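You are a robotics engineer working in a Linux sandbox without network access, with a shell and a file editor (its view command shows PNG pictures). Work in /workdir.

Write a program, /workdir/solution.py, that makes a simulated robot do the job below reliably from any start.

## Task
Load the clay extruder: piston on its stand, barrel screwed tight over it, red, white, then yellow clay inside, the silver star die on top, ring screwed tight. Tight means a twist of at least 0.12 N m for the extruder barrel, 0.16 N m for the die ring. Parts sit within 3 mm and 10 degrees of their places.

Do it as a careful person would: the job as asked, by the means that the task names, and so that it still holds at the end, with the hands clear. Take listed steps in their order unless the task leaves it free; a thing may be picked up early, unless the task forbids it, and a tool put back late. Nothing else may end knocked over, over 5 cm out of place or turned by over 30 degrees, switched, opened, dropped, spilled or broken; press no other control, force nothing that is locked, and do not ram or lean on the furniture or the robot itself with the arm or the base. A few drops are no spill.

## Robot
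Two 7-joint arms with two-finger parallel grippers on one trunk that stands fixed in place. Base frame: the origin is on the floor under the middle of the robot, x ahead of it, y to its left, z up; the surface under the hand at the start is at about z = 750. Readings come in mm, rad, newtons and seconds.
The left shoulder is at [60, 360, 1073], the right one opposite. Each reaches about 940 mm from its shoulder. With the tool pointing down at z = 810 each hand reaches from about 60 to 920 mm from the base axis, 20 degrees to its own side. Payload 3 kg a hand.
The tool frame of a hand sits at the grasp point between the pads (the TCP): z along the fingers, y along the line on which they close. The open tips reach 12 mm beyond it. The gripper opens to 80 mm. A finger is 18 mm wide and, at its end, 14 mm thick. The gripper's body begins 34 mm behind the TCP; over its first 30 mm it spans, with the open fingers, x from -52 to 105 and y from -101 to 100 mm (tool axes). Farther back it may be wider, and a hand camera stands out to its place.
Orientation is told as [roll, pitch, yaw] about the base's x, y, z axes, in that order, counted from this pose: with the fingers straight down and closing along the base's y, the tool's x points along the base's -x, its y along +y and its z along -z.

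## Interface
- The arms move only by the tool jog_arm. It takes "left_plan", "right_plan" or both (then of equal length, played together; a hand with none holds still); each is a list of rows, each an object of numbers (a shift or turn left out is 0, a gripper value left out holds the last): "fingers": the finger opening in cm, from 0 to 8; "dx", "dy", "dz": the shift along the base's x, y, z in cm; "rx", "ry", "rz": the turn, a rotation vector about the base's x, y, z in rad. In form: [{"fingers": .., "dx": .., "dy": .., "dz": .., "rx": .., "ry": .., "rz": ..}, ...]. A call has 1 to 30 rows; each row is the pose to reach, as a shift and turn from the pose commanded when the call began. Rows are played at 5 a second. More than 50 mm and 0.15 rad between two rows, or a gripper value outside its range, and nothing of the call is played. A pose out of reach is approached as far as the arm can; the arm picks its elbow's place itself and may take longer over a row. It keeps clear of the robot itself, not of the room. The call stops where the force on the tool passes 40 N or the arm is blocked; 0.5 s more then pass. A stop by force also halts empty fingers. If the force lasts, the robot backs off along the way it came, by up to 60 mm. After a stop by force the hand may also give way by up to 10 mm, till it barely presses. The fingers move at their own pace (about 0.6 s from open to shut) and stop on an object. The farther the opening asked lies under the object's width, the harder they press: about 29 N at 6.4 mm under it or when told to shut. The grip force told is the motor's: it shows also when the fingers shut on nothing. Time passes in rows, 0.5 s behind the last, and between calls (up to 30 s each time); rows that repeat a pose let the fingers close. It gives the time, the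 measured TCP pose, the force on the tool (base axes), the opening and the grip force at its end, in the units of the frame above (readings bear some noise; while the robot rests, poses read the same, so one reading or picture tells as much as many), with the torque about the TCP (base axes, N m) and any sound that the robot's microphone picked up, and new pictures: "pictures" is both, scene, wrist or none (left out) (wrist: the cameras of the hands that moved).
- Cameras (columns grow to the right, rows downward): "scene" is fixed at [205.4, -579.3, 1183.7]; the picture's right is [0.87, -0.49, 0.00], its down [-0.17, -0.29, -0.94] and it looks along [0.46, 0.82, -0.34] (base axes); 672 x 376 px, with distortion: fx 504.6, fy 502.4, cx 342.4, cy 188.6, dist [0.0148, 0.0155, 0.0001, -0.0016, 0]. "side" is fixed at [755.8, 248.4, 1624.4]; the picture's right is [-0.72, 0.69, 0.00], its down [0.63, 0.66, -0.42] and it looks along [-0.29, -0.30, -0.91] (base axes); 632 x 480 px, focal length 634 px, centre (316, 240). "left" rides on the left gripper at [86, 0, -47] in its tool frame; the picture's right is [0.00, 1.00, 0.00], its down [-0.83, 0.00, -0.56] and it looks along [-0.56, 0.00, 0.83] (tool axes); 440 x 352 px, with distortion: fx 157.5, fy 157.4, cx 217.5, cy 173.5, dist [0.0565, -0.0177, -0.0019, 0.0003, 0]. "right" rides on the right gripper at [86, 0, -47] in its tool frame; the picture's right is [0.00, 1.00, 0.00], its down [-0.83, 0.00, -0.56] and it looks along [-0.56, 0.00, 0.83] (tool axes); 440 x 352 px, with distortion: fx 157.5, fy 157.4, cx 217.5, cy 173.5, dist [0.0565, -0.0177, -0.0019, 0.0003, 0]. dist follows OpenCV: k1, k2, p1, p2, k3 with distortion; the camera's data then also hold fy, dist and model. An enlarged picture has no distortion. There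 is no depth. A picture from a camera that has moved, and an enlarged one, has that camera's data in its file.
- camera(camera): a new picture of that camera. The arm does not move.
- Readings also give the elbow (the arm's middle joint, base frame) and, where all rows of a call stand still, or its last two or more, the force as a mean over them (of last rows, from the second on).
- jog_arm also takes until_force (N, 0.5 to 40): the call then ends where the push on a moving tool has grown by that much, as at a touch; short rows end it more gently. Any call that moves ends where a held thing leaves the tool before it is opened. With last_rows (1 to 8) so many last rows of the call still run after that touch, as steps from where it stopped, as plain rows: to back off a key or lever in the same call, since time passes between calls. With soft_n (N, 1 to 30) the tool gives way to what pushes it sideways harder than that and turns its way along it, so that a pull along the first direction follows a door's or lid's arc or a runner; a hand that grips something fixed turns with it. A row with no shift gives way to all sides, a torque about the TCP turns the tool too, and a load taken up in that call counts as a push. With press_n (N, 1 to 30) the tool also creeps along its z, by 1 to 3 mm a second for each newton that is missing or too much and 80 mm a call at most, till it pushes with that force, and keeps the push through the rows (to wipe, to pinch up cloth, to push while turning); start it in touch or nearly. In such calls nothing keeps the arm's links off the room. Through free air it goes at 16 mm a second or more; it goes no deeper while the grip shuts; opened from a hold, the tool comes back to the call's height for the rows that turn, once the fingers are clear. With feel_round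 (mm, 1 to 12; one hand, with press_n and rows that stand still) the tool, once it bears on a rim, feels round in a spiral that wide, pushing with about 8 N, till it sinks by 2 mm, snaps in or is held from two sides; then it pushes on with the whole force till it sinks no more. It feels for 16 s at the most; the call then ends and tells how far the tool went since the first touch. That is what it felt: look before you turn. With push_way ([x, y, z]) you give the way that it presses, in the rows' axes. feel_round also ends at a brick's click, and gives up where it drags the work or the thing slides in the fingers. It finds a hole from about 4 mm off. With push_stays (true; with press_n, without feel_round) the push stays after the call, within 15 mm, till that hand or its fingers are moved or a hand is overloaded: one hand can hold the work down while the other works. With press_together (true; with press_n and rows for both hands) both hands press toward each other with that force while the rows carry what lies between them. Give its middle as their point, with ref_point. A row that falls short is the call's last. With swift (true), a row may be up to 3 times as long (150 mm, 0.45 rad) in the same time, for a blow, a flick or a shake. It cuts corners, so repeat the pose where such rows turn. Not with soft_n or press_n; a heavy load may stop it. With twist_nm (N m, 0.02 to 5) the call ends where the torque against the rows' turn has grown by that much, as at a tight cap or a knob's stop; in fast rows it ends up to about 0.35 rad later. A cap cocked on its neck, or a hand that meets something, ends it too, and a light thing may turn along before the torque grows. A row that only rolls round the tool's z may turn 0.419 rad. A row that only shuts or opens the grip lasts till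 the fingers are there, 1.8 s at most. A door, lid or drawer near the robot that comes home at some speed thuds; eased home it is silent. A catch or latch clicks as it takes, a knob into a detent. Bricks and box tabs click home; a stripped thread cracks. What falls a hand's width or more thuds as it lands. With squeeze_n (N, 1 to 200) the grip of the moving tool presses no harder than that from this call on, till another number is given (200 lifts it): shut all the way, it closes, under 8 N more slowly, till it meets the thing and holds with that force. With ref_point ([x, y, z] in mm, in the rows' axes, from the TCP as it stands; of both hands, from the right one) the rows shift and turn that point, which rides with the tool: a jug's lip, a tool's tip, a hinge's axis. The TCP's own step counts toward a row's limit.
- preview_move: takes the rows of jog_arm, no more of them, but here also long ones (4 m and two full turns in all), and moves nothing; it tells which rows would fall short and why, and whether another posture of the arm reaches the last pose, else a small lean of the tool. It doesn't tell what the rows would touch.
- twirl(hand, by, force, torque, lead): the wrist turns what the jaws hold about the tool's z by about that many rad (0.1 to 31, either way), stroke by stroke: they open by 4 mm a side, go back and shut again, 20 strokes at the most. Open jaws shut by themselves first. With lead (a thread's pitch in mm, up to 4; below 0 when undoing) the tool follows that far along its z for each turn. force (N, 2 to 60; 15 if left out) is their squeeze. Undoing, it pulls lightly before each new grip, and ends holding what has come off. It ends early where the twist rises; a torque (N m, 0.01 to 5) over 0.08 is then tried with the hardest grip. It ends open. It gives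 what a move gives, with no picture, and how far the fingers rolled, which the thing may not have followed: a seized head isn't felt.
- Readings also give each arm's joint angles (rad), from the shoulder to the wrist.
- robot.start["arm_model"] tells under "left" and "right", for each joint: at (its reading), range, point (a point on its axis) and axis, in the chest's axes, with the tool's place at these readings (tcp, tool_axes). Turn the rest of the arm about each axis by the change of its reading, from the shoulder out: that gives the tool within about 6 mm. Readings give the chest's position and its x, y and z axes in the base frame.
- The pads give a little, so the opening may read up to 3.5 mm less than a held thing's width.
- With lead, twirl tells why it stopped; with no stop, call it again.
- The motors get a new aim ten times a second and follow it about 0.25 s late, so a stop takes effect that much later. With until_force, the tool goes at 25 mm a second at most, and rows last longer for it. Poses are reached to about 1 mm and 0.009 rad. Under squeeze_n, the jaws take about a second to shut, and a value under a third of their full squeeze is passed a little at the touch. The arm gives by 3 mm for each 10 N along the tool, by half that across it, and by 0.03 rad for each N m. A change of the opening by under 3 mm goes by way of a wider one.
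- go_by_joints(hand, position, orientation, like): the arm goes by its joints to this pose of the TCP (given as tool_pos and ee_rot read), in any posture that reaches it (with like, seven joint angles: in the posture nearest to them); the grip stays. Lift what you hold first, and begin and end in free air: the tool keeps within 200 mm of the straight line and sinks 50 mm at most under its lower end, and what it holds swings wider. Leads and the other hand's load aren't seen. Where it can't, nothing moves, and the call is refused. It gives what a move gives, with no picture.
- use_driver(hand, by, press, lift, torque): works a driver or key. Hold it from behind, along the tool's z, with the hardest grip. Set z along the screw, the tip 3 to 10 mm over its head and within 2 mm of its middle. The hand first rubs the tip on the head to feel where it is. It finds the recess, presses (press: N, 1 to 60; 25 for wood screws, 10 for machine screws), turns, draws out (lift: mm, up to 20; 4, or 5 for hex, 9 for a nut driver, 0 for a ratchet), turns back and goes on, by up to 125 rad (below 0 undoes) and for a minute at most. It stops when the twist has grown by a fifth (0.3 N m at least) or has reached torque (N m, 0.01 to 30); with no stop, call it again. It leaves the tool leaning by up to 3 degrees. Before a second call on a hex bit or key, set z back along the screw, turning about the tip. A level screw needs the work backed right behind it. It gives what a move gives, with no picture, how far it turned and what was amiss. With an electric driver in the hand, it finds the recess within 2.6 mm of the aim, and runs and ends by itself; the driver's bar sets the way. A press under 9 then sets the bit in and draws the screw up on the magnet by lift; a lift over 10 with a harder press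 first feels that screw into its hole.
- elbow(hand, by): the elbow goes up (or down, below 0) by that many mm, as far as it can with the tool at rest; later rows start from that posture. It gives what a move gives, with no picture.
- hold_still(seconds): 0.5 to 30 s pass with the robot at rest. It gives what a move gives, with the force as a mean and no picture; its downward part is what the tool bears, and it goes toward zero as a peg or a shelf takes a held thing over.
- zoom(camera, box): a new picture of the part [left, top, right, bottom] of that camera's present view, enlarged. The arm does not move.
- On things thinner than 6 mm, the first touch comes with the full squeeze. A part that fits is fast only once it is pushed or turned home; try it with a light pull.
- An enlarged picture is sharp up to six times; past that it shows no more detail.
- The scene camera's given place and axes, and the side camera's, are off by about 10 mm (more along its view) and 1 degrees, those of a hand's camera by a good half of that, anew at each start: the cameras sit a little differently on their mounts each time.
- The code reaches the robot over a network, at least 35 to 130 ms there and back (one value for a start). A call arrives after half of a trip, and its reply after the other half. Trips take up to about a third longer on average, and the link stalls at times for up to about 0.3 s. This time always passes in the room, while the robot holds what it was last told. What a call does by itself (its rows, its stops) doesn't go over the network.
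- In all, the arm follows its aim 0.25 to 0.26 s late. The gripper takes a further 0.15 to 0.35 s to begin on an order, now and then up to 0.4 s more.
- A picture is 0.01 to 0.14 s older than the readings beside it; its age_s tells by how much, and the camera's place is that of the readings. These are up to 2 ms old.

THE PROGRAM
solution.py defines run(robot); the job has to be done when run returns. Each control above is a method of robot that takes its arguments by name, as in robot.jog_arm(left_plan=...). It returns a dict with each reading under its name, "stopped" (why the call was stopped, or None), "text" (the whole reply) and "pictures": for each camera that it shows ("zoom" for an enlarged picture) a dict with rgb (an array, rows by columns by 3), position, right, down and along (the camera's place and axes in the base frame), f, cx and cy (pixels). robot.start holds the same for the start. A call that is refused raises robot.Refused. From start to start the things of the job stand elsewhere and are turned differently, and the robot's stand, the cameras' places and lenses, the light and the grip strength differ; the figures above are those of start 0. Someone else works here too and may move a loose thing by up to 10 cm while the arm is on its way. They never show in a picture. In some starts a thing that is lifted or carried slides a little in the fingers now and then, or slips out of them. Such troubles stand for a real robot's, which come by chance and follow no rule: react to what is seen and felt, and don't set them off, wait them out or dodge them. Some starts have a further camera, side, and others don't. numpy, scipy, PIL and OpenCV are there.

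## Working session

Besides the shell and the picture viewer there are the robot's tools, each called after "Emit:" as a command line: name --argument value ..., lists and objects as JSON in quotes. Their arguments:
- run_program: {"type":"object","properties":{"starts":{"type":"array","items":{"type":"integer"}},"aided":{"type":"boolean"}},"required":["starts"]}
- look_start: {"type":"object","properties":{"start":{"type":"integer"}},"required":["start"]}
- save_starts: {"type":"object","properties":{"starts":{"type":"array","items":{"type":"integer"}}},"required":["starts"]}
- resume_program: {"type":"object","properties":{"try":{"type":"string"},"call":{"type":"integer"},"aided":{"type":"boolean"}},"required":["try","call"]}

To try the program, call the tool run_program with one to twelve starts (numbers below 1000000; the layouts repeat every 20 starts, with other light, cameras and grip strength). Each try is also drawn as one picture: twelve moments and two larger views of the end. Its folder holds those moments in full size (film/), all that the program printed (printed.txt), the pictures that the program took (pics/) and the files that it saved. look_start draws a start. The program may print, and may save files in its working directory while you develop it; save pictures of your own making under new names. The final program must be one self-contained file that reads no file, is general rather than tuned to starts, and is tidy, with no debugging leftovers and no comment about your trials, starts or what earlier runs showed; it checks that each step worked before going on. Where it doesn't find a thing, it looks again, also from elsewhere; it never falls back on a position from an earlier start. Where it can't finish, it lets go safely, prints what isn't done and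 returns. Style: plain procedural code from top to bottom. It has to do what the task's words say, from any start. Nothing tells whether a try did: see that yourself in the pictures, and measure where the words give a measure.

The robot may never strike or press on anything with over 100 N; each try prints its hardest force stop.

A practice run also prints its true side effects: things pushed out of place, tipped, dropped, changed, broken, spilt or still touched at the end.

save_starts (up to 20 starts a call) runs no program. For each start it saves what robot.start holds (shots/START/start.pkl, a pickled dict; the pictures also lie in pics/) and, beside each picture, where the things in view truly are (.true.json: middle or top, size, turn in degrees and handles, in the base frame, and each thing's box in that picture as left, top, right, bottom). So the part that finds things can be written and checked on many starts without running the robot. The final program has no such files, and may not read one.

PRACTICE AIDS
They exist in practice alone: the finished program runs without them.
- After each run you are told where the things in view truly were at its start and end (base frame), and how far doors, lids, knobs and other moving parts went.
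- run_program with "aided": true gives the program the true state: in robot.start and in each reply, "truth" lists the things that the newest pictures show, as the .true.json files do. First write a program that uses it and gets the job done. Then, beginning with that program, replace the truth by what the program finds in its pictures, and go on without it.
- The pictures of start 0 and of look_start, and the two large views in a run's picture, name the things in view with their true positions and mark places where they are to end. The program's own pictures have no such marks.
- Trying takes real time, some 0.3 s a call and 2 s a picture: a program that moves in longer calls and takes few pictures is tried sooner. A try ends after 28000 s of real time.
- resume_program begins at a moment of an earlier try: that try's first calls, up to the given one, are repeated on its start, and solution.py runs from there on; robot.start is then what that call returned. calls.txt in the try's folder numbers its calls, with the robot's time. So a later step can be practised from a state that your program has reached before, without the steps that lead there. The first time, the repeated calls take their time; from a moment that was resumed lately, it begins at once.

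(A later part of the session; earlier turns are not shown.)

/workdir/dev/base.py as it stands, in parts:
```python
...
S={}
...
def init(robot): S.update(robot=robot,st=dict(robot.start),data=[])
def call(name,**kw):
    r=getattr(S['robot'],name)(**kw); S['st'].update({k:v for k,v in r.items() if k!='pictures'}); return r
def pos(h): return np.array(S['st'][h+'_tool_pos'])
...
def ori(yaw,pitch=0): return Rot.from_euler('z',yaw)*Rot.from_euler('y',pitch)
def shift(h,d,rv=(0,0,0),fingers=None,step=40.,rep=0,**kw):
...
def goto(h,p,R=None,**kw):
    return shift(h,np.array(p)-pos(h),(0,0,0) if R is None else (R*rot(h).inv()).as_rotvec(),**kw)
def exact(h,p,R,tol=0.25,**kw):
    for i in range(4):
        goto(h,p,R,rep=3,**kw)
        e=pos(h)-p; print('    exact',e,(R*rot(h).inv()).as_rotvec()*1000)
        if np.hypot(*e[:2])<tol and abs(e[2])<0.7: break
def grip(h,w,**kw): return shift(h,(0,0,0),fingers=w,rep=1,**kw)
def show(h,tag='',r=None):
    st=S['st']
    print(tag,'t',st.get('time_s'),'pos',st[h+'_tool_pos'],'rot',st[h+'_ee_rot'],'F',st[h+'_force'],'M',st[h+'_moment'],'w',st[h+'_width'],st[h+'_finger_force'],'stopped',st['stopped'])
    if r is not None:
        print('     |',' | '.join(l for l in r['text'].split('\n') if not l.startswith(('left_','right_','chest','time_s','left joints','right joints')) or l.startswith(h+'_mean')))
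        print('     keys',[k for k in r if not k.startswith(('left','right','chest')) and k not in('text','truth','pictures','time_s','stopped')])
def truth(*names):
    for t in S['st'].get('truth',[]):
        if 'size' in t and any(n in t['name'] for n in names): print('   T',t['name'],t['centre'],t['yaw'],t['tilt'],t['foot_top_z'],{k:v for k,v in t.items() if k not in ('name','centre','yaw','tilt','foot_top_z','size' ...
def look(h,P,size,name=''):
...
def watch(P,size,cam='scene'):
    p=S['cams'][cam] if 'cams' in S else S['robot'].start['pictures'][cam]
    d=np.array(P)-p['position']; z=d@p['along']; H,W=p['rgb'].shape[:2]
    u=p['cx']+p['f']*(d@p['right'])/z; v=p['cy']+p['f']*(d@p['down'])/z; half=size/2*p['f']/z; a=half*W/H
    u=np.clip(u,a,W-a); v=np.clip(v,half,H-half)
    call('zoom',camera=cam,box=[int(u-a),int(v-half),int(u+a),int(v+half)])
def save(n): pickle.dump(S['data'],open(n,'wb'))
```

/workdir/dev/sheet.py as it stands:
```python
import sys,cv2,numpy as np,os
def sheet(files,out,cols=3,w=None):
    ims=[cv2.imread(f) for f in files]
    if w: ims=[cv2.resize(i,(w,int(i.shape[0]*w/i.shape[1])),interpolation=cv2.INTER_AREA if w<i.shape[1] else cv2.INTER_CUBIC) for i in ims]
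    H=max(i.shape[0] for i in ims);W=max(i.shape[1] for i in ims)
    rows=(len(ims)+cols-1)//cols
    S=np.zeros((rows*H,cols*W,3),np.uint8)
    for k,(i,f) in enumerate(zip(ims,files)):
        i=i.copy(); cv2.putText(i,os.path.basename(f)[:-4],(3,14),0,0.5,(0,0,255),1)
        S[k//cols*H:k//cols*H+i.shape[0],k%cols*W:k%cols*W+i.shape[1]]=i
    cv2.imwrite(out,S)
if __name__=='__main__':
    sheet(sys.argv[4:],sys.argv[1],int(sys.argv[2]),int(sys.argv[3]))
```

```bash
cd /workdir; cat runs/006_start0/printed.txt; python3 dev/sheet.py view/a.png 4 490 runs/006_start0/pics/*zoom*.png
```

```text
    exact [-1.5 -0.1  0.3] [ 2.    1.01 -6.8 ]
    exact [-0.2  0.3  0.2] [2.  2.  1.2]
    exact [-0.2  0.2  0.2] [2.  2.  1.2]
    exact [ 0.  -0.4 -0.6] [-6.99 -2.02 -5.8 ]
down t 10.5 pos [740.6, 102.8, 771.5] rot [0.0, -0.005, -1.574] F [-0.2, -0.8, 2.6] M [0.01, 0.08, 0.01] w 45.0 0.0 stopped None
grip t 13.6 pos [740.9, 103.0, 771.5] rot [0.0, -0.002, -1.573] F [0.5, -0.6, 2.5] M [0.02, 0.02, -0.03] w 20.9 17.5 stopped None
     | left_mean force: [-0.24, -0.08, 2.81]
     keys []
    exact [ 2.3  0.2 -1.3] [ 2.  -0.   3.2]
    exact [ 1.  -0.2 -0.5] [ 2.  -0.   2.2]
    exact [-0.8  0.5  0.4] [-5.01  2.98 -6.79]
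    exact [-0.9  0.2  0.3] [ 2.  -0.   3.2]
   T piston [699.0, 21.0, 872.0] 81.0 0 [865.0, 879.0] {}
insert t 26.1 pos [699.4, 19.2, 869.9] rot [0.005, -0.005, -1.572] F [3.7, -3.0, -1.4] M [-0.01, -0.03, 0.02] w 20.9 17.3 stopped stopped in row 12 (left hand): the force on the tool changed by as much as was asked; the commanded pose now lies on the row's line, as far along as the tool got
     | stopped in row 12 (left hand): the force on the tool changed by as much as was asked; the commanded pose now lies on the row's line, as far along as the tool got
     keys ['stopped in row 12 (left hand)']
   T piston [700.0, 20.0, 865.0] 81.0 0 [857.0, 872.0] {}
press t 28.3 pos [699.8, 19.3, 864.0] rot [0.002, -0.002, -1.572] F [-1.8, 0.5, 10.1] M [0.0, 0.01, 0.03] w 20.9 17.5 stopped None
     | left_mean force: [0.28, -0.15, 7.14]
     keys []
   T piston [700.0, 20.0, 859.0] 80.0 0 [852.0, 866.0] {}
open t 30.3 pos [699.7, 19.3, 864.0] rot [0.002, -0.002, -1.572] F [-0.2, -0.3, -0.2] M [-0.01, 0.01, 0.05] w 44.5 0.0 stopped None
     | left_mean force: [0.15, 0.2, 0.22]
     keys []
   T piston [700.0, 20.0, 859.0] 80.0 0 [852.0, 866.0] {}
   T extruder stand [705.0, 20.0, 809.0] -90.0 0 [759.0, 860.0] {}
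    exact [-0.3 -1.3  1.4] [-0.02 -5.    9.  ]
    exact [-0.2  1.   0.3] [6. 1. 0.]
    exact [-0.3 -0.1 -0.6] [-4. -0. -1.]
    exact [-0.3 -0.1 -0.7] [-4. -0. -1.]
down t 42.1 pos [596.5, 33.1, 815.5] rot [-0.005, 0.004, 0.002] F [-0.4, -0.7, 0.4] M [-0.05, 0.0, 0.02] w 54.9 0.0 stopped None
grip t 44.0 pos [596.5, 33.1, 815.7] rot [-0.003, 0.004, 0.002] F [-0.3, -0.4, 0.5] M [0.01, -0.01, -0.02] w 30.0 22.9 stopped None
     | left_mean force: [-0.01, -0.02, -0.08]
     keys []
    exact [-0.8 -2.5 -0.7] [0. 5. 0.]
    exact [ 0.4 -0.3  0.2] [0. 5. 0.]
    exact [ 1.   0.7 -0.2] [ 4.   -7.   -0.01]
    exact [-0.3  0.1  0.5] [-5. -2.  0.]
   T extruder barrel [700.0, 20.0, 911.0] -24.0 0 [872.0, 951.0] {}
insert t 59.0 pos [699.3, 19.6, 905.1] rot [0.002, 0.002, 0.0] F [1.8, 1.9, 0.6] M [-0.11, 0.02, -0.01] w 30.0 23.4 stopped stopped in row 27 (left hand): the force on the tool changed by as much as was asked; the commanded pose now lies on the row's line, as far along as the tool got
     | stopped in row 27 (left hand): the force on the tool changed by as much as was asked; the commanded pose now lies on the row's line, as far along as the tool got
     keys ['stopped in row 27 (left hand)']
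   T extruder barrel [700.0, 20.0, 888.0] -24.0 0 [849.0, 928.0] {}
press t 61.2 pos [699.3, 19.5, 905.1] rot [0.002, 0.002, 0.0] F [0.4, 4.1, 6.0] M [-0.08, 0.08, 0.01] w 30.0 23.1 stopped None
     | left_mean force: [0.01, 3.28, 4.83]
     keys []
   T extruder barrel [700.0, 20.0, 888.0] -24.0 0 [849.0, 928.0] {}
twirl t 130.2 pos [699.8, 19.3, 904.2] rot [0.002, -0.002, 0.11] F [-0.2, -0.3, 0.4] M [-0.02, -0.01, 0.04] w 46.0 0.1 stopped None
     | left_mean force: [0.13, -0.21, -0.12] | fingers rolled: 6.231 | strokes: 11
     keys ['fingers rolled', 'strokes']
   T extruder barrel [700.0, 19.0, 887.0] -19.0 0 [847.0, 926.0] {}
   T extruder stand [705.0, 19.0, 809.0] -90.0 0 [759.0, 860.0] {}
twirl t 192.3 pos [699.7, 19.0, 902.5] rot [0.007, 0.009, -1.58] F [0.7, 0.7, -0.7] M [-0.03, -0.03, 0.03] w 46.4 0.0 stopped None
     | left_mean force: [-0.03, -0.16, -0.1] | fingers rolled: 7.994 | strokes: 10
     keys ['fingers rolled', 'strokes']
   T extruder barrel [700.0, 19.0, 885.0] -116.0 0 [845.0, 924.0] {}
   T extruder stand [705.0, 19.0, 809.0] -90.0 0 [759.0, 860.0] {}
twirl t 240.7 pos [699.7, 19.0, 902.0] rot [0.006, 0.005, -1.714] F [-1.0, 0.3, -0.2] M [0.01, -0.01, 0.04] w 46.9 0.1 stopped the twist at the wrist rose to the torque asked for
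     | left_mean force: [0.55, -0.02, -0.08] | fingers rolled: 4.241 | strokes: 8 | stopped: the twist at the wrist rose to the torque asked for
     keys ['fingers rolled', 'strokes']
   T extruder barrel [700.0, 19.0, 884.0] -2.0 0 [844.0, 923.0] {}
   T extruder stand [705.0, 19.0, 809.0] -90.0 0 [759.0, 860.0] {}
```

View /workdir/view/a.png

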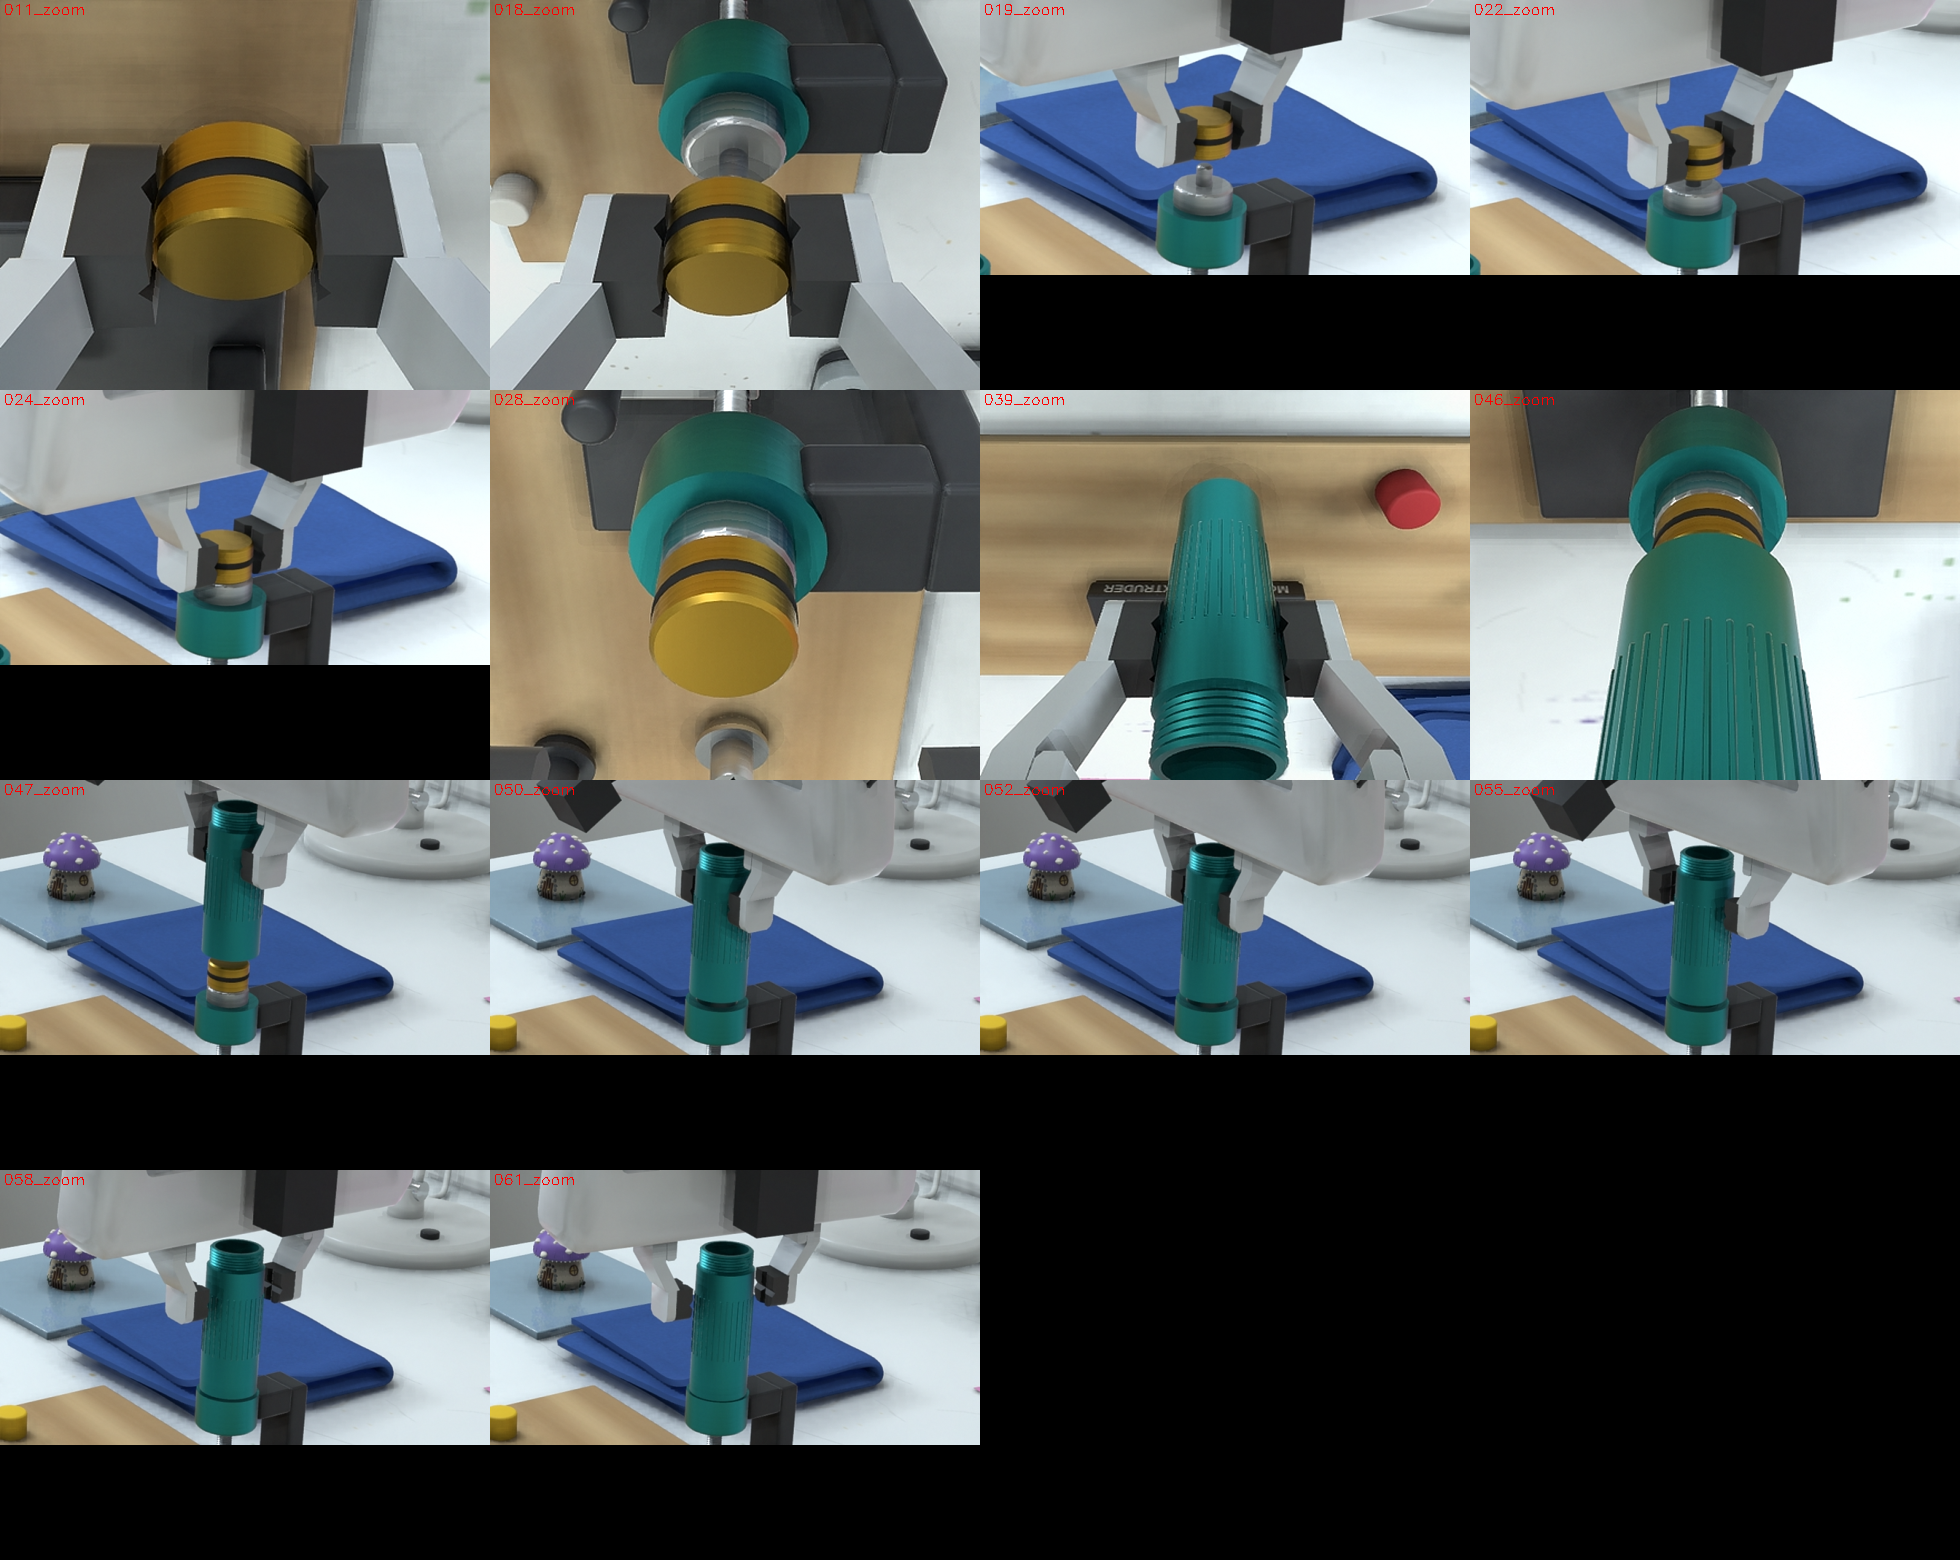

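```bash
cd /workdir; tail -12 runs/006_start0/calls.txt; cat dev/base.py > solution.py; cat >> solution.py <<'EOF'

A=np.array([700,19,843.7]); Z=758.6
def mom(h,n=6):
    M=[];F=[]
    for i in range(n):
        call('hold_still',seconds=0.5); M.append(S['st'][h+'_moment']); F.append(S['st'][h+'_mean force'])
    return np.mean(M,0).round(3),np.mean(F,0)
def run(robot):
    init(robot); h='left'
    print(robot.start['text'])
    r=grip(h,0,squeeze_n=60); show(h,'grip',r); print(mom(h))
    for i in range(24):
        r=shift(h,[0,0,0],[0,0,-0.04]); M,F=mom(h,4)
        call('camera',camera='side')
        print(i,S['st'][h+'_ee_rot'],M.tolist(),F,r['stopped'],[l for l in r['text'].split('\n') if 'sound' in l or 'heard' in l],[(t['name'],t['centre'],t['yaw']) for t in S['st']['truth'] if 'extruder' in t['name']])
EOF
```

```text
38 52.9 s zoom
39 53.0 s zoom
40 59.0 s jog_arm
41 59.1 s zoom
42 61.2 s jog_arm
43 61.3 s zoom
44 130.2 s twirl
45 130.3 s zoom
46 192.3 s twirl
47 192.4 s zoom
48 240.7 s twirl
49 240.8 s zoom
```

Emit:
resume_program --try "006_start0" --call 48 --aided true

```text
start 0: the program ran to its end; ended at 384 s after 151 calls; force stops 0; side effects: ex barrel is still touched; picture: runs/007_start0/film.png
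truly, at the start (base frame, mm): piston middle [739.0, 104.0, 766.0], turned 81.0 degrees; clay slug middle [601.0, 109.0, 767.0], turned -100.0 degrees; clay slug middle [594.0, -111.0, 767.0], turned -56.0 degrees; clay slug middle [664.0, 182.0, 767.0], turned -147.0 degrees; star die middle [698.0, -138.0, 770.0], turned -134.0 degrees; extruder barrel middle [597.0, 32.0, 798.0], turned -24.0 degrees; die ring middle [599.0, 188.0, 766.0], turned -43.0 degrees; square die middle [635.0, -148.0, 770.0], turned -90.0 degrees; notebook middle [615.0, 385.0, 756.0], turned 7.0 degrees; scale power key middle [781.0, -324.0, 772.0], slid to -0.0 (shut 0.0, open 2.0); extruder stand middle [705.0, 20.0, 809.0], turned -90.0 degrees; clay work board middle [670.0, 20.0, 754.0], turned -90.0 degrees; scale tare key middle [778.0, -418.0, 772.0], slid to -0.0 (shut 0.0, open 2.0)
truly, at the end (base frame, mm): piston middle [699.0, 18.0, 859.0], turned 57.0 degrees; clay slug middle [601.0, 109.0, 767.0], turned -100.0 degrees; clay slug middle [594.0, -111.0, 767.0], turned -56.0 degrees; clay slug middle [664.0, 181.0, 767.0], turned -147.0 degrees; star die middle [697.0, -139.0, 770.0], turned -134.0 degrees; extruder barrel middle [699.0, 19.0, 884.0], turned -47.0 degrees; die ring middle [600.0, 188.0, 766.0], turned -43.0 degrees; extruder stand middle [703.0, 17.0, 809.0], turned -113.0 degrees; clay work board middle [670.0, 19.0, 754.0], turned -90.0 degrees; square die middle [634.0, -149.0, 770.0], turned -90.0 degrees; microfibre cloth middle [865.0, 218.0, 761.0], its own corners [[789.0, 301.0, 753.0], [785.0, 291.0, 759.0], [773.0, 286.0, 762.0], [795.0, 302.0, 770.0]], 27% lying open; scale power key middle [781.0, -324.0, 772.0], slid to -0.0 (shut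 0.0, open 2.0); notebook middle [615.0, 385.0, 756.0], turned 7.0 degrees; unbaked clay toadstool middle [850.0, 400.0, 782.0], turned -70.0 degrees; baking tile middle [850.0, 400.0, 753.0], turned -87.0 degrees; scale tare key middle [778.0, -418.0, 772.0], slid to -0.0 (shut 0.0, open 2.0)
truly, parts that move: scale power key slides from 0 (shut) to 2 (open) mm: -0 at the start, -0 to -0 on the way, -0 at the end; scale tare key slides from 0 (shut) to 2 (open) mm: -0 at the start, -0 to -0 on the way, -0 at the end; dial turns from 0 (shut) to 355 (open) degrees: 0 at the start, 0 to 0 on the way, 0 at the end; top pedestal drawer slides from 0 (shut) to 455 (open) mm: 0 at the start, 0 to 0 on the way, 0 at the end
'extruder stand', [705.0, 19.0, 809.0], -91.0)]
10 [0.002, 0.002, -2.154] [-0.015, 0.045, 0.11] [ 0.21  0.34 -0.16] None [] [('extruder barrel', [700.0, 19.0, 884.0], -25.0), ('extruder stand', [705.0, 19.0, 809.0], -91.0)]
11 [0.004, 0.002, -2.195] [0.022, 0.075, 0.045] [1.24 0.69 0.04] None [] [('extruder barrel', [700.0, 19.0, 884.0], -25.0), ('extruder stand', [705.0, 19.0, 809.0], -91.0)]
12 [0.005, 0.0, -2.239] [0.012, 0.073, 0.032] [1.48 0.72 0.07] None [] [('extruder barrel', [699.0, 19.0, 884.0], -25.0), ('extruder stand', [705.0, 19.0, 809.0], -91.0)]
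13 [0.002, 0.005, -2.273] [0.112, 0.222, 0.122] [ 1.96  1.21 -0.04] None [] [('extruder barrel', [699.0, 19.0, 884.0], -25.0), ('extruder stand', [704.0, 19.0, 809.0], -91.0)]
14 [0.002, 0.004, -2.314] [0.073, 0.138, 0.16] [-3.13 -0.91 -1.18] None [] [('extruder barrel', [699.0, 19.0, 884.0], -27.0), ('extruder stand', [704.0, 19.0, 809.0], -93.0)]
15 [0.002, 0.005, -2.355] [0.035, 0.012, 0.032] [-0.6  2.6 -2.9] None [] [('extruder barrel', [699.0, 19.0, 884.0], -30.0), ('extruder stand', [704.0, 19.0, 809.0], -96.0)]
16 [0.002, 0.005, -2.394] [0.018, 0.005, 0.165] [ 0.04 -1.65 -0.06] None [] [('extruder barrel', [699.0, 19.0, 884.0], -32.0), ('extruder stand', [704.0, 18.0, 809.0], -98.0)]
17 [0.004, 0.007, -2.429] [0.11, 0.21, 0.252] [-2.29  1.27  0.08] None [] [('extruder barrel', [699.0, 19.0, 884.0], -34.0), ('extruder stand', [704.0, 18.0, 809.0], -100.0)]
18 [0.003, 0.007, -2.47] [0.018, 0.025, 0.152] [ 1.89  1.75 -0.1 ] None [] [('extruder barrel', [699.0, 19.0, 884.0], -36.0), ('extruder stand', [704.0, 18.0, 809.0], -102.0)]
19 [0.002, 0.005, -2.51] [-0.022, 0.02, 0.225] [-0.64 -1.67 -0.03] None [] [('extruder barrel', [699.0, 18.0, 884.0], -38.0), ('extruder stand', [703.0, 17.0, 809.0], -104.0)]
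20 [0.002, 0.007, -2.554] [0.02, 0.005, 0.14] [ 1.5   1.75 -0.12] None [] [('extruder barrel', [698.0, 19.0, 884.0], -41.0), ('extruder stand', [703.0, 18.0, 809.0], -107.0)]
21 [0.003, 0.007, -2.592] [0.003, 0.052, 0.103] [-1.17 -2.23  0.04] None [] [('extruder barrel', [698.0, 18.0, 884.0], -43.0), ('extruder stand', [702.0, 16.0, 809.0], -109.0)]
22 [0.002, 0.005, -2.63] [-0.002, 0.01, 0.145] [-2.44  2.11 -0.85] None [] [('extruder barrel', [698.0, 19.0, 884.0], -45.0), ('extruder stand', [703.0, 18.0, 809.0], -111.0)]
23 [0.004, 0.005, -2.67] [0.208, -0.048, 0.175] [ 1.86  1.76 -0.11] None [] [('extruder barrel', [699.0, 19.0, 884.0], -47.0), ('extruder stand', [703.0, 17.0, 809.0], -113.0)]
```

```bash
cd /workdir; cat runs/007*/printed.txt
```

```text
time_s: 240.7
left_tool_pos: [699.8, 19.1, 902.0]
left_ee_rot: [0.006, 0.005, -1.714]
left_force: [0.4, 0.7, 0.2]
left_mean force: [-0.05, -0.06, 0.03]
left_moment: [0.01, -0.02, 0.01]
left_width: 47.1
left_finger_force: 0.0
left_joint angles: [0.25, 0.754, 0.318, 1.431, -0.265, 0.995, -1.082]
left_elbow: [320.6, 266.8, 1249.4]
right_tool_pos: [565.8, -210.6, 1097.1]
right_ee_rot: [0.0, 0.001, 0.0]
right_force: [0.3, -0.5, -0.4]
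right_mean force: [0.14, 0.12, -0.03]
right_moment: [0.03, -0.04, 0.0]
right_width: 80.1
right_finger_force: 0.1
right_joint angles: [0.195, -0.08, 0.091, 2.094, 0.009, 1.126, 0.281]
right_elbow: [115.1, -340.5, 1393.9]
chest position: [-0.0, -0.1, 1073.1]
chest axes: [[1.0, 0.0, 0.0], [0.0, 1.0, 0.0], [0.0, 0.0, 1.0]]
fingers rolled: 4.241
strokes: 8
stopped: the twist at the wrist rose to the torque asked for
grip t 242.3 pos [699.8, 19.0, 902.0] rot [0.006, 0.005, -1.714] F [-0.6, 0.4, -0.5] M [0.01, 0.01, -0.02] w 30.1 29.1 stopped None
     | left_mean force: [0.16, 0.04, 0.13]
     keys []
(array([ 0.01,  0.01, -0.01]), array([ 0.19, -0.14,  0.07]))
0 [0.005, 0.005, -1.759] [0.002, 0.005, 0.045] [-0.06 -0.2   0.06] None [] [('extruder barrel', [700.0, 19.0, 884.0], -5.0), ('extruder stand', [705.0, 19.0, 809.0], -90.0)]
1 [0.005, 0.005, -1.794] [-0.008, -0.01, 0.038] [-0.15 -0.18  0.02] None [] [('extruder barrel', [700.0, 19.0, 884.0], -7.0), ('extruder stand', [705.0, 19.0, 809.0], -90.0)]
2 [0.005, 0.005, -1.834] [-0.005, -0.003, 0.03] [0.03 0.16 0.02] None [] [('extruder barrel', [700.0, 19.0, 884.0], -9.0), ('extruder stand', [705.0, 19.0, 809.0], -90.0)]
3 [0.005, 0.005, -1.878] [-0.01, 0.022, 0.048] [-0.01  0.11 -0.04] None [] [('extruder barrel', [700.0, 19.0, 884.0], -11.0), ('extruder stand', [705.0, 19.0, 809.0], -90.0)]
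4 [0.005, 0.003, -1.913] [-0.018, 0.005, 0.057] [-0.11  0.08 -0.07] None [] [('extruder barrel', [700.0, 19.0, 884.0], -13.0), ('extruder stand', [705.0, 19.0, 809.0], -90.0)]
5 [0.005, 0.004, -1.955] [0.0, 0.002, 0.097] [-0.02 -0.16  0.02] None [] [('extruder barrel', [700.0, 19.0, 884.0], -15.0), ('extruder stand', [705.0, 19.0, 809.0], -90.0)]
6 [0.004, 0.004, -1.997] [-0.012, 0.012, 0.112] [-0.01 -0.06 -0.09] None [] [('extruder barrel', [700.0, 19.0, 884.0], -17.0), ('extruder stand', [705.0, 19.0, 809.0], -90.0)]
7 [0.003, 0.003, -2.03] [0.012, 0.012, 0.092] [-0.15  0.11  0.05] None [] [('extruder barrel', [700.0, 19.0, 884.0], -19.0), ('extruder stand', [705.0, 19.0, 809.0], -90.0)]
8 [0.003, 0.003, -2.074] [-0.005, 0.005, 0.08] [0.01 0.16 0.04] None [] [('extruder barrel', [700.0, 19.0, 884.0], -21.0), ('extruder stand', [705.0, 19.0, 809.0], -90.0)]
9 [0.004, 0.002, -2.115] [-0.025, 0.012, 0.078] [-0.07  0.03  0.09] None [] [('extruder barrel', [700.0, 19.0, 884.0], -23.0), ('extruder stand', [705.0, 19.0, 809.0], -91.0)]
10 [0.002, 0.002, -2.154] [-0.015, 0.045, 0.11] [ 0.21  0.34 -0.16] None [] [('extruder barrel', [700.0, 19.0, 884.0], -25.0), ('extruder stand', [705.0, 19.0, 809.0], -91.0)]
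11 [0.004, 0.002, -2.195] [0.022, 0.075, 0.045] [1.24 0.69 0.04] None [] [('extruder barrel', [700.0, 19.0, 884.0], -25.0), ('extruder stand', [705.0, 19.0, 809.0], -91.0)]
12 [0.005, 0.0, -2.239] [0.012, 0.073, 0.032] [1.48 0.72 0.07] None [] [('extruder barrel', [699.0, 19.0, 884.0], -25.0), ('extruder stand', [705.0, 19.0, 809.0], -91.0)]
13 [0.002, 0.005, -2.273] [0.112, 0.222, 0.122] [ 1.96  1.21 -0.04] None [] [('extruder barrel', [699.0, 19.0, 884.0], -25.0), ('extruder stand', [704.0, 19.0, 809.0], -91.0)]
14 [0.002, 0.004, -2.314] [0.073, 0.138, 0.16] [-3.13 -0.91 -1.18] None [] [('extruder barrel', [699.0, 19.0, 884.0], -27.0), ('extruder stand', [704.0, 19.0, 809.0], -93.0)]
15 [0.002, 0.005, -2.355] [0.035, 0.012, 0.032] [-0.6  2.6 -2.9] None [] [('extruder barrel', [699.0, 19.0, 884.0], -30.0), ('extruder stand', [704.0, 19.0, 809.0], -96.0)]
16 [0.002, 0.005, -2.394] [0.018, 0.005, 0.165] [ 0.04 -1.65 -0.06] None [] [('extruder barrel', [699.0, 19.0, 884.0], -32.0), ('extruder stand', [704.0, 18.0, 809.0], -98.0)]
17 [0.004, 0.007, -2.429] [0.11, 0.21, 0.252] [-2.29  1.27  0.08] None [] [('extruder barrel', [699.0, 19.0, 884.0], -34.0), ('extruder stand', [704.0, 18.0, 809.0], -100.0)]
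18 [0.003, 0.007, -2.47] [0.018, 0.025, 0.152] [ 1.89  1.75 -0.1 ] None [] [('extruder barrel', [699.0, 19.0, 884.0], -36.0), ('extruder stand', [704.0, 18.0, 809.0], -102.0)]
19 [0.002, 0.005, -2.51] [-0.022, 0.02, 0.225] [-0.64 -1.67 -0.03] None [] [('extruder barrel', [699.0, 18.0, 884.0], -38.0), ('extruder stand', [703.0, 17.0, 809.0], -104.0)]
20 [0.002, 0.007, -2.554] [0.02, 0.005, 0.14] [ 1.5   1.75 -0.12] None [] [('extruder barrel', [698.0, 19.0, 884.0], -41.0), ('extruder stand', [703.0, 18.0, 809.0], -107.0)]
21 [0.003, 0.007, -2.592] [0.003, 0.052, 0.103] [-1.17 -2.23  0.04] None [] [('extruder barrel', [698.0, 18.0, 884.0], -43.0), ('extruder stand', [702.0, 16.0, 809.0], -109.0)]
22 [0.002, 0.005, -2.63] [-0.002, 0.01, 0.145] [-2.44  2.11 -0.85] None [] [('extruder barrel', [698.0, 19.0, 884.0], -45.0), ('extruder stand', [703.0, 18.0, 809.0], -111.0)]
23 [0.004, 0.005, -2.67] [0.208, -0.048, 0.175] [ 1.86  1.76 -0.11] None [] [('extruder barrel', [699.0, 19.0, 884.0], -47.0), ('extruder stand', [703.0, 17.0, 809.0], -113.0)]
```

```bash
cd /workdir; cat dev/base.py > solution.py; cat >> solution.py <<'EOF'

A=np.array([700,19,843.7]); Z=758.6
def mom(h,n=6):
    M=[];F=[]
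    for i in range(n):
        call('hold_still',seconds=0.5); M.append(S['st'][h+'_moment']); F.append(S['st'][h+'_mean force'])
    return np.mean(M,0).round(3),np.mean(F,0)
def extra(r): return [l for l in r['text'].split('\n') if not l.startswith(('left','right','chest','time_s'))]
def run(robot):
    init(robot); h='left'
    shift(h,[0,0,0],[0,0,2.5],rep=1)
    r=grip(h,0,squeeze_n=200); show(h,'grip',r)
    r=shift(h,[0,0,0],rep=4,press_n=18,push_stays=True); show(h,'press',r)
    for i in range(22):
        r=shift(h,[0,0,0],[0,0,-0.2],rep=1,press_n=18,push_stays=True); m=r[h+'_moment']; M,F=mom(h,2)
        call('camera',camera='side')
        print(i,S['st'][h+'_ee_rot'],pos(h),m,M.tolist(),F,extra(r),[(t['name'][9:],t['centre'],t['yaw']) for t in S['st']['truth'] if 'extruder' in t['name']])
EOF
```

```text
(no output)
```

Emit:
resume_program --try "006_start0" --call 48 --aided true

```text
start 0: the program ran to its end; ended at 332 s after 91 calls; force stops 0; side effects: ex barrel is still touched; picture: runs/008_start0/film.png
truly, at the start (base frame, mm): piston middle [739.0, 104.0, 766.0], turned 81.0 degrees; clay slug middle [601.0, 109.0, 767.0], turned -100.0 degrees; clay slug middle [594.0, -111.0, 767.0], turned -56.0 degrees; clay slug middle [664.0, 182.0, 767.0], turned -147.0 degrees; star die middle [698.0, -138.0, 770.0], turned -134.0 degrees; extruder barrel middle [597.0, 32.0, 798.0], turned -24.0 degrees; die ring middle [599.0, 188.0, 766.0], turned -43.0 degrees; square die middle [635.0, -148.0, 770.0], turned -90.0 degrees; notebook middle [615.0, 385.0, 756.0], turned 7.0 degrees; scale power key middle [781.0, -324.0, 772.0], slid to -0.0 (shut 0.0, open 2.0); extruder stand middle [705.0, 20.0, 809.0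], turned -90.0 degrees; clay work board middle [670.0, 20.0, 754.0], turned -90.0 degrees; scale tare key middle [778.0, -418.0, 772.0], slid to -0.0 (shut 0.0, open 2.0)
truly, at the end (base frame, mm): clay slug middle [609.0, 105.0, 767.0], turned -100.0 degrees; clay slug middle [601.0, -114.0, 767.0], turned -56.0 degrees; clay slug middle [672.0, 178.0, 767.0], turned -147.0 degrees; star die middle [705.0, -142.0, 770.0], turned -135.0 degrees; extruder barrel middle [724.0, 17.0, 884.0], turned -36.0 degrees; die ring middle [607.0, 184.0, 766.0], turned -43.0 degrees; extruder stand middle [729.0, 16.0, 809.0], turned -102.0 degrees; clay work board middle [678.0, 16.0, 754.0], turned -90.0 degrees; square die middle [642.0, -152.0, 770.0], turned -90.0 degrees; microfibre cloth middle [865.0, 218.0, 761.0], its own corners [[789.0, 301.0, 753.0], [785.0, 291.0, 759.0], [773.0, 286.0, 762.0], [795.0, 302.0, 770.0]], 27% lying open; scale power key middle [781.0, -324.0, 772.0], slid to -0.0 (shut 0.0, open 2.0); notebook middle [615.0, 385.0, 756.0], turned 7.0 degrees; unbaked clay toadstool middle [850.0, 400.0, 782.0], turned -70.0 degrees; baking tile middle [850.0, 400.0, 753.0], turned -87.0 degrees; top pedestal drawer middle [723.0, 220.0, 503.0], slid to 0.0 (shut 0.0, open 455.0); scale tare key middle [778.0, -418.0, 772.0], slid to -0.0 (shut 0.0, open 2.0)
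truly, parts that move: scale power key slides from 0 (shut) to 2 (open) mm: -0 at the start, -0 to -0 on the way, -0 at the end; scale tare key slides from 0 (shut) to 2 (open) mm: -0 at the start, -0 to -0 on the way, -0 at the end; top pedestal drawer slides from 0 (shut) to 455 (open) mm: 0 at the start, 0 to 0 on the way, 0 at the end
] [] [('barrel', [700.0, 19.0, 884.0], -25.0), ('stand', [705.0, 19.0, 809.0], -91.0)]
10 [0.003, -0.009, -1.405] [700.8  16.3 888.7] [-0.02, 0.44, 0.51] [-0.035, 0.44, 0.43] [ 0.59 -3.72 17.66] [] [('barrel', [700.0, 19.0, 884.0], -26.0), ('stand', [705.0, 19.0, 809.0], -91.0)]
11 [0.005, -0.005, -1.607] [700.1  15.7 888.8] [-0.13, 0.63, 0.37] [-0.125, 0.575, 0.28] [ 0.55 -4.47 18.17] [] [('barrel', [700.0, 20.0, 884.0], -26.0), ('stand', [705.0, 19.0, 809.0], -92.0)]
12 [0.003, -0.007, -1.799] [699.3  14.6 888.8] [-0.01, 0.5, 0.63] [0.0, 0.45, 0.515] [-3.11 -4.78 19.  ] [] [('barrel', [700.0, 20.0, 884.0], -26.0), ('stand', [705.0, 20.0, 809.0], -92.0)]
13 [0.005, -0.005, -2.007] [697.6  12.9 888.8] [0.14, 0.51, 0.42] [0.025, 0.355, 0.355] [-7.69 -7.72 18.25] [] [('barrel', [701.0, 21.0, 884.0], -26.0), ('stand', [706.0, 20.0, 809.0], -92.0)]
14 [0.003, -0.004, -2.206] [695.9  13.4 888.7] [0.2, 0.5, 0.44] [0.18, 0.51, 0.37] [-9.89 -6.41 18.82] [] [('barrel', [703.0, 22.0, 884.0], -28.0), ('stand', [708.0, 22.0, 809.0], -94.0)]
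15 [0.002, 0.012, -2.415] [695.7  15.1 888.9] [0.4, 0.23, 0.38] [0.405, 0.22, 0.295] [-11.3   -3.44  17.81] [] [('barrel', [704.0, 23.0, 884.0], -28.0), ('stand', [709.0, 22.0, 809.0], -94.0)]
16 [0.0, 0.001, -2.611] [696.8  17.4 888.6] [0.25, 0.3, 0.34] [0.27, 0.29, 0.285] [-13.01   3.01  18.56] [] [('barrel', [708.0, 24.0, 884.0], -30.0), ('stand', [713.0, 24.0, 809.0], -96.0)]
17 [-0.001, 0.003, -2.81] [697.5  19.5 888.8] [0.3, 0.3, 0.22] [0.315, 0.31, 0.205] [-10.42   6.74  17.74] [] [('barrel', [712.0, 25.0, 884.0], -33.0), ('stand', [717.0, 24.0, 809.0], -99.0)]
18 [0.0, 0.005, -3.007] [698.2  20.6 888.7] [0.37, 0.12, 0.28] [0.355, 0.155, 0.26] [-11.31   8.57  17.53] [] [('barrel', [715.0, 23.0, 884.0], -34.0), ('stand', [720.0, 22.0, 809.0], -100.0)]
19 [0.007, 0.011, 3.066] [697.9  20.4 888.6] [0.01, 0.0, -0.03] [0.015, -0.035, -0.005] [-0.45 -0.15  0.38] ['stopped in row 3 (left hand): the held thing left the tool; the commanded pose is now the measured one'] [('barrel', [722.0, 19.0, 884.0], -36.0), ('stand', [727.0, 18.0, 809.0], -102.0)]
20 [0.007, 0.025, 2.876] [698.9  21.  888.3] [-0.09, -0.23, 0.06] [-0.105, -0.265, 0.12] [-9.62  6.93 18.33] [] [('barrel', [723.0, 18.0, 884.0], -35.0), ('stand', [728.0, 17.0, 809.0], -102.0)]
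21 [0.003, 0.026, 2.679] [699.8  22.1 888.4] [-0.16, -0.28, 0.15] [-0.19, -0.25, 0.155] [-8.05  8.45 18.19] [] [('barrel', [724.0, 17.0, 884.0], -36.0), ('stand', [729.0, 16.0, 809.0], -102.0)]
```

```bash
cd /workdir; cat runs/008*/printed.txt | head -16
```

```text
grip t 247.1 pos [699.1, 18.9, 901.9] rot [0.007, 0.009, 0.778] F [-0.2, 0.2, 0.9] M [0.03, 0.02, -0.04] w 29.4 29.2 stopped None
     | left_mean force: [0.45, -0.27, 0.04]
     keys []
press t 248.8 pos [699.5, 18.5, 901.8] rot [0.003, 0.009, 0.777] F [-5.5, 3.2, 17.9] M [0.04, 0.13, -0.09] w 29.3 28.6 stopped None
     | left_mean force: [-5.52, 3.38, 15.44]
     keys []
0 [0.002, 0.001, 0.588] [699.7  18.5 901.3] [-0.08, 0.08, 0.14] [-0.045, 0.04, 0.07] [-3.83  2.25 17.54] [] [('barrel', [700.0, 19.0, 884.0], -12.0), ('stand', [705.0, 19.0, 809.0], -90.0)]
1 [0.002, 0.0, 0.386] [700.1  18.5 901.1] [0.01, 0.0, 0.16] [0.005, 0.005, 0.135] [-4.11  2.3  17.56] [] [('barrel', [701.0, 19.0, 884.0], -23.0), ('stand', [705.0, 19.0, 809.0], -90.0)]
2 [0.0, -0.002, 0.192] [700.6  18.7 898.9] [0.02, -0.04, 0.4] [0.005, 0.04, 0.3] [-0.77  1.68 16.58] [] [('barrel', [701.0, 19.0, 884.0], -24.0), ('stand', [706.0, 19.0, 809.0], -90.0)]
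3 [0.0, -0.005, -0.011] [700.7  18.9 896.4] [0.0, 0.02, 0.09] [-0.01, 0.035, 0.085] [-1.24  0.74 16.55] [] [('barrel', [701.0, 19.0, 884.0], -24.0), ('stand', [706.0, 19.0, 809.0], -90.0)]
4 [0.002, 0.0, -0.204] [701.   18.6 893.9] [-0.07, 0.03, 0.37] [-0.02, 0.065, 0.325] [-1.78  0.89 16.77] [] [('barrel', [701.0, 19.0, 884.0], -24.0), ('stand', [706.0, 19.0, 809.0], -90.0)]
5 [0.005, -0.009, -0.41] [700.8  18.6 891.5] [-0.16, 0.03, 0.25] [-0.13, 0.015, 0.185] [-1.02  0.85 16.85] [] [('barrel', [701.0, 19.0, 884.0], -25.0), ('stand', [706.0, 19.0, 809.0], -91.0)]
6 [0.003, -0.007, -0.611] [700.8  18.4 889. ] [-0.24, 0.15, 0.19] [-0.225, 0.115, 0.15] [-0.84  0.99 17.61] [] [('barrel', [701.0, 18.0, 884.0], -25.0), ('stand', [706.0, 18.0, 809.0], -91.0)]
7 [0.002, -0.009, -0.799] [701.8  17.5 888.8] [-0.2, 0.29, 0.65] [-0.19, 0.24, 0.495] [ 1.82 -0.75 18.37] [] [('barrel', [701.0, 19.0, 884.0], -25.0), ('stand', [706.0, 18.0, 809.0], -91.0)]
8 [0.002, -0.009, -1.007] [701.6  16.7 889. ] [-0.13, 0.27, 0.37] [-0.13, 0.29, 0.32] [ 3.27 -3.14 18.8 ] [] [('barrel', [700.0, 19.0, 884.0], -25.0), ('stand', [705.0, 19.0, 809.0], -91.0)]
9 [0.002, -0.007, -1.215] [701.3  15.9 888.7] [-0.17, 0.24, 0.21] [-0.14, 0.24, 0.145] [ 1.07 -2.46 17.39] [] [('barrel', [700.0, 19.0, 884.0], -25.0), ('stand', [705.0, 19.0, 809.0], -91.0)]
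```

```bash
cd /workdir; cat >> dev/base.py <<'EOF'
import time
def extra(r): return [l for l in r['text'].split('\n') if not l.startswith(('left','right','chest','time_s'))]
def roll(h,ang,step=0.4,rep=0,**kw):
    n=int(np.ceil(abs(ang)/step))
    return call('jog_arm',**{h+'_plan':[dict(rz=float(ang*a)) for a in list(np.arange(1,n+1)/n)+[1.]*rep]},**kw)
T0=time.time()
def wall(t=''): print('WALL',t,round(time.time()-T0,1),S['st']['time_s'])
EOF
cat dev/base.py > solution.py; cat >> solution.py <<'EOF'

A=np.array([700,19.3,843.7]); Z=758.6; TOP=A+[0,0,79]
def fetch(h,P,R,w,sq,name):
    goto(h,[P[0],P[1],975],R,fingers=w)
    goto(h,P+[0,0,30],R,rep=2); goto(h,P,R,rep=2); show(h,'down')
    r=grip(h,0,squeeze_n=sq); show(h,'grip',r)
    shift(h,[0,0,975-P[2]],rep=1); 
def run(robot):
    init(robot); h='left'
    S['cams']={'scene':call('camera',camera='scene')['pictures']['scene']}
    wall('pic')
    roll(h,2.5,rep=1); wall('roll')
    r=grip(h,0,squeeze_n=200); show(h,'grip',r)
    r=shift(h,[0,0,0],rep=4,press_n=9,push_stays=True); show(h,'press',r)
    r=roll(h,-1.2,step=0.04,press_n=9,twist_nm=0.2); show(h,'tight',r); wall()
    for i in range(3): call('hold_still',seconds=0.5); show(h)
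    r=grip(h,50); shift(h,[0,0,70],rep=1); look(h,TOP,50,'barrel on'); truth('extruder')
    for P,h,yaw in (([601,109],'left',-0.8),([594,-111],'right',0.8),([664,182],'left',-1.57)):
        R=ori(yaw); P=np.array([*P,Z+19])
        fetch(h,P,R,45,10,'slug')
        exact(h,TOP+[0,0,19+6],R,tol=0.5); look(h,pos(h)-[0,0,15],60,'slug')
        r=shift(h,[0,0,-11],step=1.0,until_force=4,rep=1); show(h,'insert',r)
        r=grip(h,40); show(h,'open',r)
        shift(h,[-0,0,60],rep=1); look(h,TOP,50,'slug in'); truth('slug')
        call('camera',camera='side'); truth('slug')
        goto(h,[600,300 if h=='left' else -300,1000]); wall()
    h='right'; R=ori(1.57); P=np.array([697.8,-138.3,Z+22])
    fetch(h,P,R,40,15,'die')
    exact(h,TOP+[0,0,22+5],R,tol=0.5); look(h,pos(h)-[0,0,15],60,'die'); watch(TOP,80)
    r=shift(h,[0,0,-14],step=1.0,until_force=4,rep=1); show(h,'insert',r); watch(TOP,80); truth('star')
    r=shift(h,[0,0,0],rep=6,press_n=8); show(h,'press',r)
    r=grip(h,40); show(h,'open',r)
    shift(h,[-0,0,50],rep=1); look(h,TOP,50,'die on'); truth('star','extruder')
    goto(h,[600,-300,1000]); wall()
    h='left'; R=ori(0.); P=np.array([599,188,Z+14.5])
    fetch(h,P,R,60,25,'ring'); R=ori(1.2)
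    exact(h,TOP+[0,0,16+14.5+4],R,tol=0.5); look(h,pos(h)-[0,0,12],70,'ring'); watch(TOP,80)
    r=shift(h,[0,0,-28],step=1.0,until_force=4,rep=1); show(h,'insert',r); watch(TOP,80); truth('ring')
    r=shift(h,[0,0,0],rep=6,press_n=5); show(h,'press',r); wall()
    save('e2.pkl')
EOF
```

```text
(no output)
```

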